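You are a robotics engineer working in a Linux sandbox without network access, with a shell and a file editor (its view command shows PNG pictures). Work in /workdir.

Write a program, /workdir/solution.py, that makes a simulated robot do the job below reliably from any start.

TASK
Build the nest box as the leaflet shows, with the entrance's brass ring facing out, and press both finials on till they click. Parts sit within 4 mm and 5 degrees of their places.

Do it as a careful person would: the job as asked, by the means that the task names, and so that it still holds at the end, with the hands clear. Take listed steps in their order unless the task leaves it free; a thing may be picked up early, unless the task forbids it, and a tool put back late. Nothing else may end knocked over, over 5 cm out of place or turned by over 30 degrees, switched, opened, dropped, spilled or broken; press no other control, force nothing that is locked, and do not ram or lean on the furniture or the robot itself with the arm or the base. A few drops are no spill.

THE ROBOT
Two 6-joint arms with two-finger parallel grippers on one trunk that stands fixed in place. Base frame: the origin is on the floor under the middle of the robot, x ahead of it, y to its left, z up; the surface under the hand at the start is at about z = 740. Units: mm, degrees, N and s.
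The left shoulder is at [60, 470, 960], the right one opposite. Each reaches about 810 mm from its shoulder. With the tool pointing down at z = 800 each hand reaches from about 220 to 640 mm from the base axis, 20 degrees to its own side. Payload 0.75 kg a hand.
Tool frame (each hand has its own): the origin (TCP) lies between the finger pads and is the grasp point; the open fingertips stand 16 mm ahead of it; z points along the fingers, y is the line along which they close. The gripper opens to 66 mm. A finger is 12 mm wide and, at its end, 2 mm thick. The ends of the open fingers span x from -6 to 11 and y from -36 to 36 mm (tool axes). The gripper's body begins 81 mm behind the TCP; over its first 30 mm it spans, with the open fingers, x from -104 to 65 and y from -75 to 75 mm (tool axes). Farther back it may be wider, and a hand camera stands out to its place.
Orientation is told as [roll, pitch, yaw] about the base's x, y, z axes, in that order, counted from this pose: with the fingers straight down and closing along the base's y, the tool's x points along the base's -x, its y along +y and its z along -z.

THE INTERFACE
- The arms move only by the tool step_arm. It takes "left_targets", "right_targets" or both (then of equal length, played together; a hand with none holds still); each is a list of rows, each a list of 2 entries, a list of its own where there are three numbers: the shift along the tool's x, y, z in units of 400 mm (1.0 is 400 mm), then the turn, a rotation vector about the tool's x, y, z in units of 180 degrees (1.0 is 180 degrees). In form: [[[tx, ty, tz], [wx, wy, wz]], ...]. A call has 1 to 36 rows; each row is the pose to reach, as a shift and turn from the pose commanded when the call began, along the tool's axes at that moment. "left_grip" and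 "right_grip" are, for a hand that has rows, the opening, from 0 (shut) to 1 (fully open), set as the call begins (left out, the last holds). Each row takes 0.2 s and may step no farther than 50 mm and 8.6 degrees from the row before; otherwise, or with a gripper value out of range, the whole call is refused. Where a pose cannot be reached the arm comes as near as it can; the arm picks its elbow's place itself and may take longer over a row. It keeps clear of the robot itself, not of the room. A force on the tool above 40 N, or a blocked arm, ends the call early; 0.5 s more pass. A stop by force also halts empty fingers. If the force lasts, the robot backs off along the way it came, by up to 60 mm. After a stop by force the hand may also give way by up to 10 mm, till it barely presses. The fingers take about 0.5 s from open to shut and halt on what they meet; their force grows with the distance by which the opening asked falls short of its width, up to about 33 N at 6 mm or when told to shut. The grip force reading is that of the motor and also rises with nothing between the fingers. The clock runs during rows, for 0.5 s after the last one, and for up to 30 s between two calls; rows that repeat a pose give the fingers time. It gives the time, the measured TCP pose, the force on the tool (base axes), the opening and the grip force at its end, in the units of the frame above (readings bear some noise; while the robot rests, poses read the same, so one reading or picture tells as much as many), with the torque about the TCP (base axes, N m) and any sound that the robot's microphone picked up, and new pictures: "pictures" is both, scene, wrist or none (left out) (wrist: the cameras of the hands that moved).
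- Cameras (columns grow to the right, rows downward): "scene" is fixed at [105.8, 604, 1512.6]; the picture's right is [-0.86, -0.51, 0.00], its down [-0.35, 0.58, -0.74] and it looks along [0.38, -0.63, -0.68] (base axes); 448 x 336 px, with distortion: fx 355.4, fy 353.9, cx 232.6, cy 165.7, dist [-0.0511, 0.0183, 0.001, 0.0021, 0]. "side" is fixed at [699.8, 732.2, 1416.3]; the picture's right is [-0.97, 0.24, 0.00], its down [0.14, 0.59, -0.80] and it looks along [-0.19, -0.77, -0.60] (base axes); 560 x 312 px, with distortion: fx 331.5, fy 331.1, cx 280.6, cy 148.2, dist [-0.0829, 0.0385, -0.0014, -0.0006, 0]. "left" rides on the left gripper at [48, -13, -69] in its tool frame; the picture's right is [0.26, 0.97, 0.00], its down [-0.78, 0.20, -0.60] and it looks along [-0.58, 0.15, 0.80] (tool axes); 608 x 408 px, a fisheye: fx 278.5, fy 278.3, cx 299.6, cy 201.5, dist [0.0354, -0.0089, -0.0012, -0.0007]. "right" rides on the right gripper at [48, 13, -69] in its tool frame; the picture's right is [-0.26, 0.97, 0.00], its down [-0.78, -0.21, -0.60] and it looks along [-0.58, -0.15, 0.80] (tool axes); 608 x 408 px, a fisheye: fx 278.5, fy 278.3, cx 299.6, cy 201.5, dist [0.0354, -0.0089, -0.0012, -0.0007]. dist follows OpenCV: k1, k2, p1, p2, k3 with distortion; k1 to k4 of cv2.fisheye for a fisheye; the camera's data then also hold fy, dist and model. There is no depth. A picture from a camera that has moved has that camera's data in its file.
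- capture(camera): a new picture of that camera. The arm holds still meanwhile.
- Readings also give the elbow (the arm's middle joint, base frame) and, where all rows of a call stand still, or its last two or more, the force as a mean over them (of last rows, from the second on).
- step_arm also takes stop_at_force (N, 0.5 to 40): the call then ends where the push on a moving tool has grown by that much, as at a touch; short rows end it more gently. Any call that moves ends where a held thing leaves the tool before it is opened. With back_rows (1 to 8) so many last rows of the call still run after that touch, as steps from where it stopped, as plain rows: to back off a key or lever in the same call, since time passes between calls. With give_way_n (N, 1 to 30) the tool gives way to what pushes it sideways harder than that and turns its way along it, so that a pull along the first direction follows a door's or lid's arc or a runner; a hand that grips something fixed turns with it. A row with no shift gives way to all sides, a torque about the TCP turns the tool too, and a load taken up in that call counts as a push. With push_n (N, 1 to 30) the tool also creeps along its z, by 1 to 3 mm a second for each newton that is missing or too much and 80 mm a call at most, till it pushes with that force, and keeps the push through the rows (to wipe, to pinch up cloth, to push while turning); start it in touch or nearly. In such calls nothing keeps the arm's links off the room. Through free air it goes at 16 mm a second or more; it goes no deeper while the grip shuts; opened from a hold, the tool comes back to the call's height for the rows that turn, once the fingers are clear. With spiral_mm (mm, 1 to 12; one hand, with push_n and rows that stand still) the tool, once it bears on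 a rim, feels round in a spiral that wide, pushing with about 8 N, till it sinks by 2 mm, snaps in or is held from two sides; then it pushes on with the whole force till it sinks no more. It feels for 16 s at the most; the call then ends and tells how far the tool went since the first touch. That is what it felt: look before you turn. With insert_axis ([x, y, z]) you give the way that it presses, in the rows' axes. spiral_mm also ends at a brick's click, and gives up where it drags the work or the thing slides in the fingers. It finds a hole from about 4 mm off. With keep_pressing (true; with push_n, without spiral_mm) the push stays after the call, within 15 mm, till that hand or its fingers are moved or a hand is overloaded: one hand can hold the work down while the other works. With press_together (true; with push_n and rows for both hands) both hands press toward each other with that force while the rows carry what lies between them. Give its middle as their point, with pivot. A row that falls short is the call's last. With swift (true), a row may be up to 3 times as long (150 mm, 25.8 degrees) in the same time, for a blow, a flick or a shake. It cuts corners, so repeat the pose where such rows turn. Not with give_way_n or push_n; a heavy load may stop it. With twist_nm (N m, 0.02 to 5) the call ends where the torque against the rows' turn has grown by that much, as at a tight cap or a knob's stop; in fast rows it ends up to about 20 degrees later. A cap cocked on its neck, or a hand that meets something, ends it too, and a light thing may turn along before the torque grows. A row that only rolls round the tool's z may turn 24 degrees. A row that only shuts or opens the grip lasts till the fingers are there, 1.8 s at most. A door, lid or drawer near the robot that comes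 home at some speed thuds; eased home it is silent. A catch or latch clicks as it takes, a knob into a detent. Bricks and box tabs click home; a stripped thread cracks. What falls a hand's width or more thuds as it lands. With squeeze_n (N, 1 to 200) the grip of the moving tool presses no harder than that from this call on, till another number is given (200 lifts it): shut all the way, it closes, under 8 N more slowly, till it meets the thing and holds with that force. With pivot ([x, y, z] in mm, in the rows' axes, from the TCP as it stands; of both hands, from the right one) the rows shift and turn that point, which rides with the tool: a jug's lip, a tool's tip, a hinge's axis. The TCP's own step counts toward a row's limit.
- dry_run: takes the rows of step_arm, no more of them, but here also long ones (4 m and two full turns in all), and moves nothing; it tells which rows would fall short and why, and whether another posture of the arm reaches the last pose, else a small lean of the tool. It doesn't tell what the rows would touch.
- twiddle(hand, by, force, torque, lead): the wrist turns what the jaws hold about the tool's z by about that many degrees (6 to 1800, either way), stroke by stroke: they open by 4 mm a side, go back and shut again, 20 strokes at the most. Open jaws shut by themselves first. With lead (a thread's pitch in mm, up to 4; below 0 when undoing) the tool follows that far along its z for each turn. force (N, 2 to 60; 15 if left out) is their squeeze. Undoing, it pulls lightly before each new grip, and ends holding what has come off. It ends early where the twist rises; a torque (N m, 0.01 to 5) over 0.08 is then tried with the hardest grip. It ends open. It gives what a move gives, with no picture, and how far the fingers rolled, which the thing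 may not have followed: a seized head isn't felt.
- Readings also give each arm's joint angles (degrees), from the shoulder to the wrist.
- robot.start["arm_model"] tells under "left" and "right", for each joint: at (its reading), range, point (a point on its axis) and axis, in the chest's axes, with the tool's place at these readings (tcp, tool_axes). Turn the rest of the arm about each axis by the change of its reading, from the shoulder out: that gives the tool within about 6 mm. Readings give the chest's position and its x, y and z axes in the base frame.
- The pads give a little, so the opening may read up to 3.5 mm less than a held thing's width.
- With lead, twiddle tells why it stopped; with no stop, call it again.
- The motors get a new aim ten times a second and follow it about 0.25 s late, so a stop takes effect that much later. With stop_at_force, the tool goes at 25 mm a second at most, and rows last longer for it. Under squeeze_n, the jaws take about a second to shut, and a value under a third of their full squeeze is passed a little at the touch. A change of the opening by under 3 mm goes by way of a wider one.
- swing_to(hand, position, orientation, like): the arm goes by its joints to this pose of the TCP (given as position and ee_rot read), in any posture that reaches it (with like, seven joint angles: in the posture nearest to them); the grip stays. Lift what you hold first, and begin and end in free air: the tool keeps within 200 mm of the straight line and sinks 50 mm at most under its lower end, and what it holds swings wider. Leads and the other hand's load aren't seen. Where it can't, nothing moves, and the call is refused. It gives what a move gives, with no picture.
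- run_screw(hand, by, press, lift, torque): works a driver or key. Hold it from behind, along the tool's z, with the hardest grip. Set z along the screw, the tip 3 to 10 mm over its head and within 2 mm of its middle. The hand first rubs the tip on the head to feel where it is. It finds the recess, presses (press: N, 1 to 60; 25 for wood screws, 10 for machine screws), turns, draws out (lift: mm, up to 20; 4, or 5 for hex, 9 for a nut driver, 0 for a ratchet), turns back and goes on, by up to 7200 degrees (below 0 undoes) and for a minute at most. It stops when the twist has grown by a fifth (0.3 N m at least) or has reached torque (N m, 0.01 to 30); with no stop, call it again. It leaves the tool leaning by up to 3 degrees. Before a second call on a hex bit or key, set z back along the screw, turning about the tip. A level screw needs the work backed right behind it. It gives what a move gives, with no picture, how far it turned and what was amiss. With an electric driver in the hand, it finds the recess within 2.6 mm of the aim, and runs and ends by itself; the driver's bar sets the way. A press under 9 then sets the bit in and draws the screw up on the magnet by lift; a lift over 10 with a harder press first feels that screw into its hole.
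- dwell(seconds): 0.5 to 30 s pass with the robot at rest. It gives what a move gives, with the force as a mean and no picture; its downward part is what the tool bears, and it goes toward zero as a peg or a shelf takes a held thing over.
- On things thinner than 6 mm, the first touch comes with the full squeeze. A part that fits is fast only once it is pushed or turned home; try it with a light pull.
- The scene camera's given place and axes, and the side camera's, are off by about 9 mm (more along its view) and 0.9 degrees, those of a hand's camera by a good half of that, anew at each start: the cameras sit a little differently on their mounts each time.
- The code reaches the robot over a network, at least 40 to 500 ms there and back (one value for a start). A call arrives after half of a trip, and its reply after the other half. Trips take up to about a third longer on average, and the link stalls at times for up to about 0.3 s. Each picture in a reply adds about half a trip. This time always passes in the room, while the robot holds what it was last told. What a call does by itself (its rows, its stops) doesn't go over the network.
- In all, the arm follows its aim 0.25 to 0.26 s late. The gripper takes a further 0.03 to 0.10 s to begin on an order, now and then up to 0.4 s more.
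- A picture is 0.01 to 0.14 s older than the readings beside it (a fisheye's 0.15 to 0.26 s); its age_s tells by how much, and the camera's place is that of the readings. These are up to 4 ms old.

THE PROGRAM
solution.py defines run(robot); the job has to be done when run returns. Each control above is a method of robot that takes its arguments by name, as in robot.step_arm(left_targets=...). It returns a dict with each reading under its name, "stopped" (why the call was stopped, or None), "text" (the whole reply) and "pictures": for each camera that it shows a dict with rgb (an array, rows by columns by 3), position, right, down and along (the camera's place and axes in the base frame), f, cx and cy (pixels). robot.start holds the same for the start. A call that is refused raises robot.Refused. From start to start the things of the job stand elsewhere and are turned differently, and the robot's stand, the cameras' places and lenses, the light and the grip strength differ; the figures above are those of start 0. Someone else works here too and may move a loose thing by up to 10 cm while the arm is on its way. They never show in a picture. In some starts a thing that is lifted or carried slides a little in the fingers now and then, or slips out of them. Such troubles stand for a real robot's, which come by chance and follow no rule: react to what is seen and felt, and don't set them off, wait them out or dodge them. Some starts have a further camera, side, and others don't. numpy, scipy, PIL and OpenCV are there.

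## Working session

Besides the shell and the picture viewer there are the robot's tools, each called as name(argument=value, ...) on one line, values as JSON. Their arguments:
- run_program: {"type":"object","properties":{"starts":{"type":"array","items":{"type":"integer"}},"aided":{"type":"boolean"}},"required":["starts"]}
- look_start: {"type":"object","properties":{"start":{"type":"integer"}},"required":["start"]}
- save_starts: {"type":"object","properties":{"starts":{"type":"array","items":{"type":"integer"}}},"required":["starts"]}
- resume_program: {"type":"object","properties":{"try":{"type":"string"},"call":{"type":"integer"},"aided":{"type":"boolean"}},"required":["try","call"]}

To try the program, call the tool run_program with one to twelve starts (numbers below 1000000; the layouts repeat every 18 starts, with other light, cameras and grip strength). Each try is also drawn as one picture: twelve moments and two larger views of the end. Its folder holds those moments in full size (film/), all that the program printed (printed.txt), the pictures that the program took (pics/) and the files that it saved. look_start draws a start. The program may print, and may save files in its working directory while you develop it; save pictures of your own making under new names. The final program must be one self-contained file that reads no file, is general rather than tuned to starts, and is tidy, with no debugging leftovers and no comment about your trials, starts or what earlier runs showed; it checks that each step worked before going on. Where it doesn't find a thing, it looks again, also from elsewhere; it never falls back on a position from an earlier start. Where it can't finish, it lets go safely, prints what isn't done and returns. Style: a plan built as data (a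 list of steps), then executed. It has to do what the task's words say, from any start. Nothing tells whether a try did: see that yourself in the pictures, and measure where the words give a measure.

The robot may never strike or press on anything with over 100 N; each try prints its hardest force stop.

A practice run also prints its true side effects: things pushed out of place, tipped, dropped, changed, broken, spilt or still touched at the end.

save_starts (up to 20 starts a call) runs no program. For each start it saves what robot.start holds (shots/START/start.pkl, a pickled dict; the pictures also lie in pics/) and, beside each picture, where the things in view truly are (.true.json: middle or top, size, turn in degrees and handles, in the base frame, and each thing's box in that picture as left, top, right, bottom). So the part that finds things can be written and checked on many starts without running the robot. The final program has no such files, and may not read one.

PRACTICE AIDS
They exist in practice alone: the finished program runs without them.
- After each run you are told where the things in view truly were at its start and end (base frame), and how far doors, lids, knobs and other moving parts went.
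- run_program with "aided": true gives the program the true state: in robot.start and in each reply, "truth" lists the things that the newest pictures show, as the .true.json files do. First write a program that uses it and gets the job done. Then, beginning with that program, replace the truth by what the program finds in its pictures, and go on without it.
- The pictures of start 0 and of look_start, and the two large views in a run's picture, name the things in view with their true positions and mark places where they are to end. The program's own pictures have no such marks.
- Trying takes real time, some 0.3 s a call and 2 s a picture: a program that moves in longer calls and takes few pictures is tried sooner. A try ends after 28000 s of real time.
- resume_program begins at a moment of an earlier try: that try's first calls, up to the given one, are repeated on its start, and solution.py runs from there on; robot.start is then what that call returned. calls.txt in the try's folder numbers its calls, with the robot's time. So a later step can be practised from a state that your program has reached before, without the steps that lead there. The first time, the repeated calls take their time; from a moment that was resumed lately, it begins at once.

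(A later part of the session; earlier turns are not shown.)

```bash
        count = 700 if len(best) > 1 else int(min(4000, 500 + 200 * spread))
        tries = best[random.integers(len(best), size=count)] + size * random.normal(size=(count, 6))
        tries[:len(best)] = best
        places = (tries.astype(np.float32) @ flow).reshape(count, -1, 2) + pixels.astype(np.float32)
        seen = shot.sample(shot.grain(blur), places).reshape(count, -1) @ doubled.ravel().astype(np.float32)
        score = seen / len(pixels) * blur ** 0.7 - 0.004 * (tries ** 2).sum(1)
        best = tries[np.argsort(-score)[:12]]
        if size * spread < 0.8:
            return scale @ best[0]
        size *= 0.55


# ---------------------------------------------------------------- what is where

ON_TABLE = np.array([1, 1, 0.02, 0.01, 0.01, 1])


class Body:
    """A thing whose pose is given in its holder's frame: the room, an arm's tool or another body."""

    def __init__(self, kind, first):
        self.kind, self.shape, self.slot = kind, SHAPES[kind], slice(first, first + 6)
        self.holder, self.local = None, np.eye(4)
        self.fit, self.seen, self.placed = 0.0, 0, False

    def pose(self):
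        if self.holder is None:
            return self.local
        return (self.holder.tool() if isinstance(self.holder, Arm) else self.holder.pose()) @ self.local

    def middle(self):
        return apply(self.pose(), self.shape.middle)

    def carrier(self):
        return self.holder.carrier() if isinstance(self.holder, Body) else self.holder

    def sway(self, size):
        J = np.zeros((6, size)) if self.holder is None else self.holder.sway(size)
        J[:, self.slot] = adjoint(self.pose())
        return J


class World:
    """A Kalman filter over the arms' errors and the bodies' poses, fed by edges in the hands' pictures."""

    def __init__(self, start):
        self.arms = [Arm(name, start, i * len(ARM_DOUBT)) for i, name in enumerate(('left', 'right'))]
        self.cov = np.diag(np.tile(ARM_DOUBT, 2) ** 2)
        self.bodies = []

    def other(self, arm):
        return self.arms[arm is self.arms[0]]

    def of_kind(self, *kinds):
        return [body for body in self.bodies if body.kind in kinds]

    def add(self, kind, local, doubt, holder=None):
        body = Body(kind, len(self.cov))
        self.cov = np.pad(self.cov, (0, 6))
        self.bodies.append(body)
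        self.put(body, local, doubt, holder)
        return body

    def put(self, body, local, doubt, holder=None, about=None):
        body.local, body.holder = local, holder
        self.cov[body.slot], self.cov[:, body.slot] = 0, 0
        self.loosen(body, doubt, about)

    def loosen(self, body, doubt, about=None):
        """Adds doubt, given in the frame about that rides with the body."""
        A = np.eye(6) if about is None else adjoint(about)
        self.cov[body.slot, body.slot] += A @ np.diag(np.square(doubt)) @ A.T

    def hand_over(self, body, holder):
        """Gives the body a new holder and leaves it where it is."""
        size, T = len(self.cov), body.pose()
        J = body.sway(size) - (0 if holder is None else holder.sway(size))
        F = np.eye(size)
        F[body.slot] = adjoint(inv(T)) @ J
        self.cov = F @ self.cov @ F.T
        body.holder, body.local = holder, np.eye(4)
        body.local = inv(body.pose()) @ T

    def read(self, reply):
        for arm in self.arms:
            before = arm.q
            arm.read(reply)
            keep = math.exp(-np.abs(arm.q - before).max() / 25 - 0.03)
            rows = np.arange(arm.slot.start, arm.slot.stop)[WOBBLE]
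            arm.error[WOBBLE] *= keep
            self.cov[rows] *= keep
            self.cov[:, rows] *= keep
            self.cov[rows, rows] += (1 - keep ** 2) * ARM_DOUBT[WOBBLE] ** 2

    def state(self):
        return [arm.error for arm in self.arms], [body.local for body in self.bodies]

    def set_state(self, state, change):
        for arm, error in zip(self.arms, state[0]):
            arm.error = error + change[arm.slot]
        for body, local in zip(self.bodies, state[1]):
            body.local = local @ nudge(change[body.slot])

    def link(self, arm, body):
        """How the body's twist in the arm's camera frame follows from the state; None stands for the room."""
        size = len(self.cov)
        J = (0 if body is None else body.sway(size)) - arm.sway(size)
        J = adjoint(inv(arm.camera())) @ J
        J[:, arm.slot][:, MOUNT] -= np.eye(6)
        return J

    def screens(self, arm, camera=None):
        """All that may hide something from the arm's camera."""
        other, C = self.other(arm), arm.camera() if camera is None else camera
        things = [(body.shape, body.pose(), -0.25) for body in self.bodies]
        things += [(shape, T, 1.0) for shape, T in arm.hand(C @ inv(arm.mount()), arm.width)[:2]]
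        things += [(shape, T, 2.0) for shape, T in other.hand(other.tool(), other.width) + other.links(other.q)]
        return [(shape, inv(T) @ C, margin) for shape, T, margin in things]

    def traces(self, arm, shot, bodies, step=0.014):
        back, screens, found = inv(arm.camera()), self.screens(arm), {}
        for body in bodies:
            if isinstance(body, Body):
                found[body] = Trace(shot, body.shape, back @ body.pose(), screens, step)
            else:
                shape, T = arm.hand(inv(arm.mount()), arm.width)[body]
                found[body] = Trace(shot, shape, T, [s for s in screens if s[2] < 0 or s[2] > 1], 2 * step)
        return {body: trace for body, trace in found.items() if len(trace) >= 8}

    def adjust(self, arm, shot, bodies, guess, widths):
        """Fits the state to the edges of these bodies (0 and 1 are the arm's fingers), starting from guess."""
        state, size = self.state(), len(self.cov)
        change, cov, traces = guess, self.cov, {}
        for width in widths:
            self.set_state(state, change)
            traces = self.traces(arm, shot, bodies)
            if not traces:
                break
            links = {body: self.link(arm, body if isinstance(body, Body) else arm) for body in traces}
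            discount_crowded(list(traces.values()))
            for trace in traces.values():
                trace.offsets, trace.strengths = shot.crossings(trace.pixels, trace.normals, max(3, int(3 * width)))
            start = change
            for _ in range(4):
                H, g = np.zeros((size, size)), np.zeros(size)
                for body, trace in traces.items():
                    A = links[body]
                    moved = trace.rate @ (A @ (change - start))
                    offset, trust = trace.match(moved, width)
                    weighted = trace.rate.T * trust / max(0.5, 0.5 * width) ** 2
                    H += A.T @ (weighted @ trace.rate) @ A
                    g += A.T @ (weighted @ offset)
                    near = (np.abs(trace.offsets - moved[:, None]) < 1) & (trace.strengths > 4)
                    trace.fit = np.average(near.any(1), weights=trace.clear)
                cov = np.linalg.solve(np.eye(size) + self.cov @ H, self.cov)
                change = cov @ (g + H @ start)
        self.set_state(state, np.zeros(size))
        return change, (cov + cov.T) / 2, traces

    def see(self, arm, shot, least=0.5):
        """Takes in a picture. Each body in view gets a fit: the share of its edges that were found."""
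        state, change, cov = self.state(), np.zeros(len(self.cov)), self.cov
        traces = self.traces(arm, shot, [0, 1] + self.bodies, 0.025)
        links = {body: self.link(arm, body if isinstance(body, Body) else arm) for body in traces}
        room = self.link(arm, None)
        fingers = [body for body in (0, 1) if body in traces]
        standing = [body for body in traces if body not in fingers and body.carrier() is None
                    and traces[body].spread((links[body] - room) @ cov @ (links[body] - room).T) < 4]
        groups = [fingers, standing] + [[body] for body in traces if body not in fingers]
        for group in filter(None, groups):
            A = links[max(group, key=lambda body: len(traces[body]))]
            doubt = A @ cov @ A.T
            spread = np.median([traces[body].spread(doubt) for body in group])
            if spread > 1.2:
                self.set_state(state, change)
                now = list(self.traces(arm, shot, group, 0.02).values())
                if now:
                    twist = sweep(shot, now, doubt, spread)
                    info = sum(t.rate.T @ t.rate / len(t) for t in now) * 8
                    gain = cov @ A.T @ np.linalg.solve(np.eye(6) + info @ doubt, info)
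                    change = change + cov @ A.T @ np.linalg.solve(doubt + 1e-6 * np.eye(6), twist)
                    cov = cov - gain @ A @ cov
        self.set_state(state, np.zeros(len(cov)))
        change, cov, traces = self.adjust(arm, shot, list(traces), change, (2.0, 1.2, 0.8))
        good = [body for body, trace in traces.items() if trace.fit >= least]
        for body in self.bodies:
            body.fit, body.seen = (traces[body].fit, len(traces[body])) if body in traces else (0.0, 0)
        if len(good) < len(traces):
            change, cov, _ = self.adjust(arm, shot, good, change, (1.2, 0.8))
        if good:
            self.set_state(state, change)
            self.cov = cov
        return good


def discount_crowded(traces):
    """Edges that run side by side within a few pixels blur into each other and count for little."""
    pixels, normals = (np.concatenate([getattr(t, key) for t in traces]) for key in ('pixels', 'normals'))
    edge = np.concatenate([t.edge + 1000 * k for k, t in enumerate(traces)])
    i, j = cKDTree(pixels).query_pairs(4.0, output_type='ndarray').T
    across = np.abs(((pixels[j] - pixels[i]) * normals[i]).sum(1))
    close = (edge[i] != edge[j]) & (np.abs((normals[i] * normals[j]).sum(1)) > 0.85) & (across > 0.7) & (across < 3)
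    clear = np.ones(len(edge))
    clear[i[close]] = clear[j[close]] = 0.1
    for trace, part in zip(traces, np.split(clear, np.cumsum([len(t) for t in traces])[:-1])):
        trace.clear, trace.weight = part, trace.weight * part


E
cat > /workdir/dev/lib.py <<'E'
import os
os.environ.setdefault('OMP_NUM_THREADS','1'); os.environ.setdefault('OPENBLAS_NUM_THREADS','1')
import glob, pickle, json, time, sys, types
_m=types.ModuleType('sol'); sys.modules['sol']=_m
for _f in sorted(glob.glob('/workdir/src/[a-y]_*.py')): exec(compile(open(_f).read(),_f,'exec'),_m.__dict__)
globals().update({k:v for k,v in _m.__dict__.items() if not k.startswith('__')})
np.set_printoptions(suppress=True,linewidth=200,precision=2)
exec(open('/workdir/dev/aid.py').read())
def start_truth(s):
    seen={}
    for f in glob.glob(f'/workdir/shots/{s%18}/pics/*.true.json'):
        for t in json.load(open(f))['things']: seen[(t['name'],tuple(t['centre']))]=t
    return [seen[k] for k in sorted(seen)]
def save(im,f='/workdir/v/m.png'): cv2.imwrite(f,im[...,::-1])
def grid(ims,cols):
    h=max(i.shape[0] for i in ims);w=max(i.shape[1] for i in ims)
    W=np.zeros((h*((len(ims)+cols-1)//cols),w*cols,3),np.uint8)
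    for k,i in enumerate(ims): W[(k//cols)*h:(k//cols)*h+i.shape[0],(k%cols)*w:(k%cols)*w+i.shape[1]]=i
    return W
def load(run): return pickle.load(open(glob.glob(f'/workdir/runs/{run}*/log.pkl')[0],'rb'))
E
cat > /workdir/dev/aid.py <<'E'
def truth_scene(things):
    out=[];posts=[];walls=[];roofs=[]
    for t in things:
        n=t['name'];c=np.array(t['centre'],float);y=t['yaw']
        if 'floor' in n: out.append(['floor',pose(c-[0,0,9],rz(y))])
        elif 'post' in n: out.append(['post',pose(c-[0,0,68],rz(y))]);posts.append(c)
        elif 'wall' in n: out.append(['entrance' if 'entr' in n else 'wall',pose(c-[0,0,69],rz(y))]);walls.append(c)
        elif 'gable' in n: out.append(['gable',pose([c[0],c[1],740],rz(y))])
        elif 'roof' in n: out.append(['roof',pose(c-[0,0,55],rz(y))]);roofs.append(c)
        elif 'ridge' in n: out.append(['ridge',pose([c[0],c[1],740],rz(y))])
        elif 'finial' in n: out.append(['finial',pose([c[0],c[1],740])])
        elif 'perch' in n: out.append(['perch',pose([c[0],c[1],746.6],rz(y+90))@pose([9,0,0])])
    if len(posts)==4: out.append(['post rack',pose([*np.mean(posts,0)[:2],740])])
    if len(walls)==4: out.append(['wall rack',pose([*np.mean(walls,0)[:2],740])])
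    if len(roofs)==2: out.append(['roof rack',pose([*np.mean(roofs,0)[:2],740],rz(-3))])
    return out
def seed(world,things):
    for k,T in truth_scene(things):
        d=np.array([.7,.7,.3,.5,.5,1]) if k in('post','wall','entrance','roof','perch') else ON_TABLE*.7
        world.add(k,T,d)
def overlay(world,arm,shot,z=1.5,text=''):
    im=cv2.resize(shot.rgb,None,fx=z,fy=z,interpolation=cv2.INTER_CUBIC)
    for b,t in world.traces(arm,shot,[0,1]+world.bodies,0.016).items():
        col=(0,255,255) if not isinstance(b,Body) else (0,255,0) if b.fit>=.5 else (255,0,255)
        for u,v in t.pixels: cv2.circle(im,(int((u+.5)*z*4-2),int((v+.5)*z*4-2)),3,col,-1,cv2.LINE_AA,2)
    cv2.putText(im,text,(4,16),0,.5,(255,255,0),1)
    return im
E
cd /workdir/dev; cat > t1.py <<'E'
from lib import *
L=load('003'); w=World(L[0][2]); seed(w,start_truth(1)); ims=[]
for i,(n,kw,r) in enumerate(L):
    if 'left_position' in r: w.read(r)
    for a in w.arms:
        p=(r.get('pictures') or {}).get(a.name)
        if p is None: continue
        s=Shot(p); T0=a.camera(); t=time.time(); good=w.see(a,s); d=twist_of(inv(T0)@a.camera())
        print(i,a.name,round(time.time()-t,2),d,' '.join(f'{b.kind[:2]}{b.fit*100:.0f}' for b in w.bodies if b.seen),[g for g in good if g in(0,1)])
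        ims.append(overlay(w,a,s,1.5,str(i)))
for a in w.arms: print(a.error)
save(grid([ims[k] for k in (0,1,4,6,24,28)],2))
E
python t1.py
```

```text
0 left 1.69 [ 4.65 -1.02  3.05  2.48 -0.76  0.7 ] en91 po93 po95 po94 po90 fl98 ga92 wa96 wa97 wa95 pe69 ri83 po100 wa95 [0, 1]
0 right 0.9 [-0.76  3.79 -0.96 -1.96 -0.88 -2.93] po78 po95 fl100 ga86 ga86 ro89 ro74 pe97 ri69 po100 ro60 [0, 1]
2 right 0.61 [ 0.32  1.68 -0.28  0.09  0.01  0.11] po99 fl99 ga98 ga89 fi91 pe95 ri79 po88 ro68 [0, 1]
4 right 1.03 [-0.27 -0.1  -0.22  0.14  0.13 -0.17] po91 po81 po96 po91 fl100 ga100 fi84 pe95 ri65 po91 wa83 [0, 1]
6 right 0.91 [ 0.56 -0.13 -0.39  0.05  0.01  0.04] en100 po98 po80 po98 po90 fl100 ga100 wa100 fi91 pe91 ri67 po96 wa79 [0, 1]
8 right 0.93 [-0.06 -0.31 -0.    0.03 -0.04 -0.03] po97 fl99 ga93 ga89 fi97 ro95 ro85 pe100 ri58 po86 ro83 [0, 1]
10 right 0.54 [ 0.17  0.28 -0.09 -0.09  0.03  0.01] fl100 ga87 ga87 ro97 ro83 ri66 ro69 [0, 1]
12 right 0.38 [ 0.08  0.39  0.04  0.08 -0.01 -0.09] fl99 ga96 ga92 ro73 ro71 [0, 1]
14 right 0.37 [-0.02 -0.5  -0.14 -0.07 -0.05 -0.  ] fl90 ga76 ga90 ro93 ro88 ro74 [0, 1]
16 right 0.68 [ 0.39 -0.35 -0.39  0.02  0.   -0.05] en91 po96 po94 po90 po98 fl96 ga73 ga92 ro92 ro96 ri66 po98 wa92 ro76 [0, 1]
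18 right 0.75 [-1.27 -0.22 -0.69  0.04  0.14 -0.03] en97 po98 po86 po94 po94 fl98 ga77 ga81 wa78 wa69 wa94 ro86 ro97 ri67 po100 wa90 ro68 [0, 1]
20 right 0.95 [-0.3  -0.28 -0.42 -0.05 -0.   -0.03] en97 po98 po94 po99 po95 fl92 ga50 ro66 ro97 ri56 po93 wa86 ro74 [0, 1]
22 right 0.27 [-0.4  -0.41 -0.07  0.04 -0.06 -0.1 ] ga73 ro97 ro100 ro65 [0, 1]
24 right 0.64 [0.12 0.   0.12 0.04 0.1  0.07] fl91 ga79 ga84 ro93 ro91 ri61 ro92 [0, 1]
26 right 0.36 [0.01 0.21 0.42 0.05 0.07 0.01] fl99 ga87 ro83 [0, 1]
29 right 0.86 [-0.18  0.02  0.45  0.01 -0.02  0.04] po78 po96 po99 fl100 ga94 ga93 ro96 ro96 po97 wa91 ro83 [0, 1]
31 right 0.18 [-0.07 -0.11 -0.01  0.1  -0.06 -0.01] ga91 [0, 1]
33 right 0.18 [ 0.02 -0.02 -0.03  0.02  0.01  0.01] ga93 [0, 1]
35 right 0.26 [ 0.11 -0.02  0.56  0.04 -0.02  0.  ] ga85 ro100 ro96 [0, 1]
37 right 0.19 [-0.   -0.03  0.11  0.02  0.01  0.01] ga96 [0, 1]
39 right 0.55 [-0.16  0.07  0.2  -0.02  0.02 -0.01] po84 po95 po99 fl98 ga94 ga95 ro90 ro93 po97 wa89 ro88 [0, 1]
42 right 0.91 [ 0.04 -0.22 -0.13  0.05  0.02  0.1 ] ga77 ga90 fi95 ro95 ro91 pe95 ri72 ro90 [0, 1]
44 left 1.51 [-0.45  0.24 -0.09  0.    0.04 -0.07] en90 po94 po92 po90 po94 fl99 ga81 wa85 wa97 wa97 fi88 ri81 po98 wa95 [0, 1]
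46 left 1.94 [-0.73  0.33 -0.09  0.01  0.07  0.01] en95 po93 po93 fl98 ga93 wa100 fi91 pe82 ri80 po98 wa92 [0, 1]
48 left 2.06 [-0.05  0.84 -0.02 -0.1   0.05 -0.05] en95 po83 po92 po90 po80 fl96 ga92 ga97 fi90 ro55 ro76 pe85 ri82 po94 wa98 ro100 [0, 1]
50 left 2.35 [-0.27 -0.52  0.21 -0.03 -0.02  0.07] po33 po96 fl95 ga90 ga97 ro70 pe93 ri89 po83 ro100 [0, 1]
52 left 1.29 [ 0.09  0.17  0.39 -0.02  0.02 -0.  ] po97 po94 fl100 ga89 po94 [0, 1]
54 left 1.33 [-0.01 -0.06  0.24  0.08  0.01 -0.01] po96 po97 fl100 ga94 ga96 ro65 po98 wa94 [0, 1]
56 left 1.02 [-0.27  0.31 -0.82  0.06 -0.09  0.03] en98 po98 po83 po94 po95 fl99 wa89 wa98 wa92 ri88 po92 wa96 [0, 1]
58 left 0.52 [ 0.25 -0.25  0.17 -0.07  0.03  0.04] en94 po94 po82 po90 po97 wa91 wa98 wa87 po100 wa81 [0, 1]
60 left 0.54 [ 0.26  0.79  0.03  0.11  0.01 -0.11] en97 po93 po96 fl98 wa97 wa87 wa98 ri100 po95 wa89 [0, 1]
62 left 0.61 [ 0.46 -0.39  0.44 -0.04  0.03  0.03] en97 po94 po95 fl99 ga95 ga90 wa93 wa90 fi96 pe79 ri76 po88 wa69 [0, 1]
64 left 0.54 [ 0.21 -0.41  0.18 -0.02  0.01 -0.  ] po93 po93 po100 fl99 ga96 ga91 fi76 pe100 ri77 po91 wa92 [0, 1]
66 left 0.73 [ 0.34 -0.01  0.01  0.02  0.   -0.03] en98 po96 po84 po87 fl100 ga92 ga89 wa98 fi97 pe92 ri77 po98 wa88 [0, 1]
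[ 4.04  1.83 -0.4  -0.04 -0.22  0.02 -0.58  0.03  0.21  1.98  0.93 -2.25  0.11  0.01 -0.02 -0.21 -3.18  2.35  0.38  0.44 -0.3   0.11  0.32  0.16  0.01  0.   -0.02]
[ 2.7   2.52 -0.13 -0.21  0.13  0.02  0.61  0.45 -0.66 -2.39  1.6  -1.14 -0.15  0.13 -0.12 -1.56  5.44 -4.86 -0.2  -0.06 -0.21  0.14  0.1   0.03 -0.05  0.02  0.04]
```

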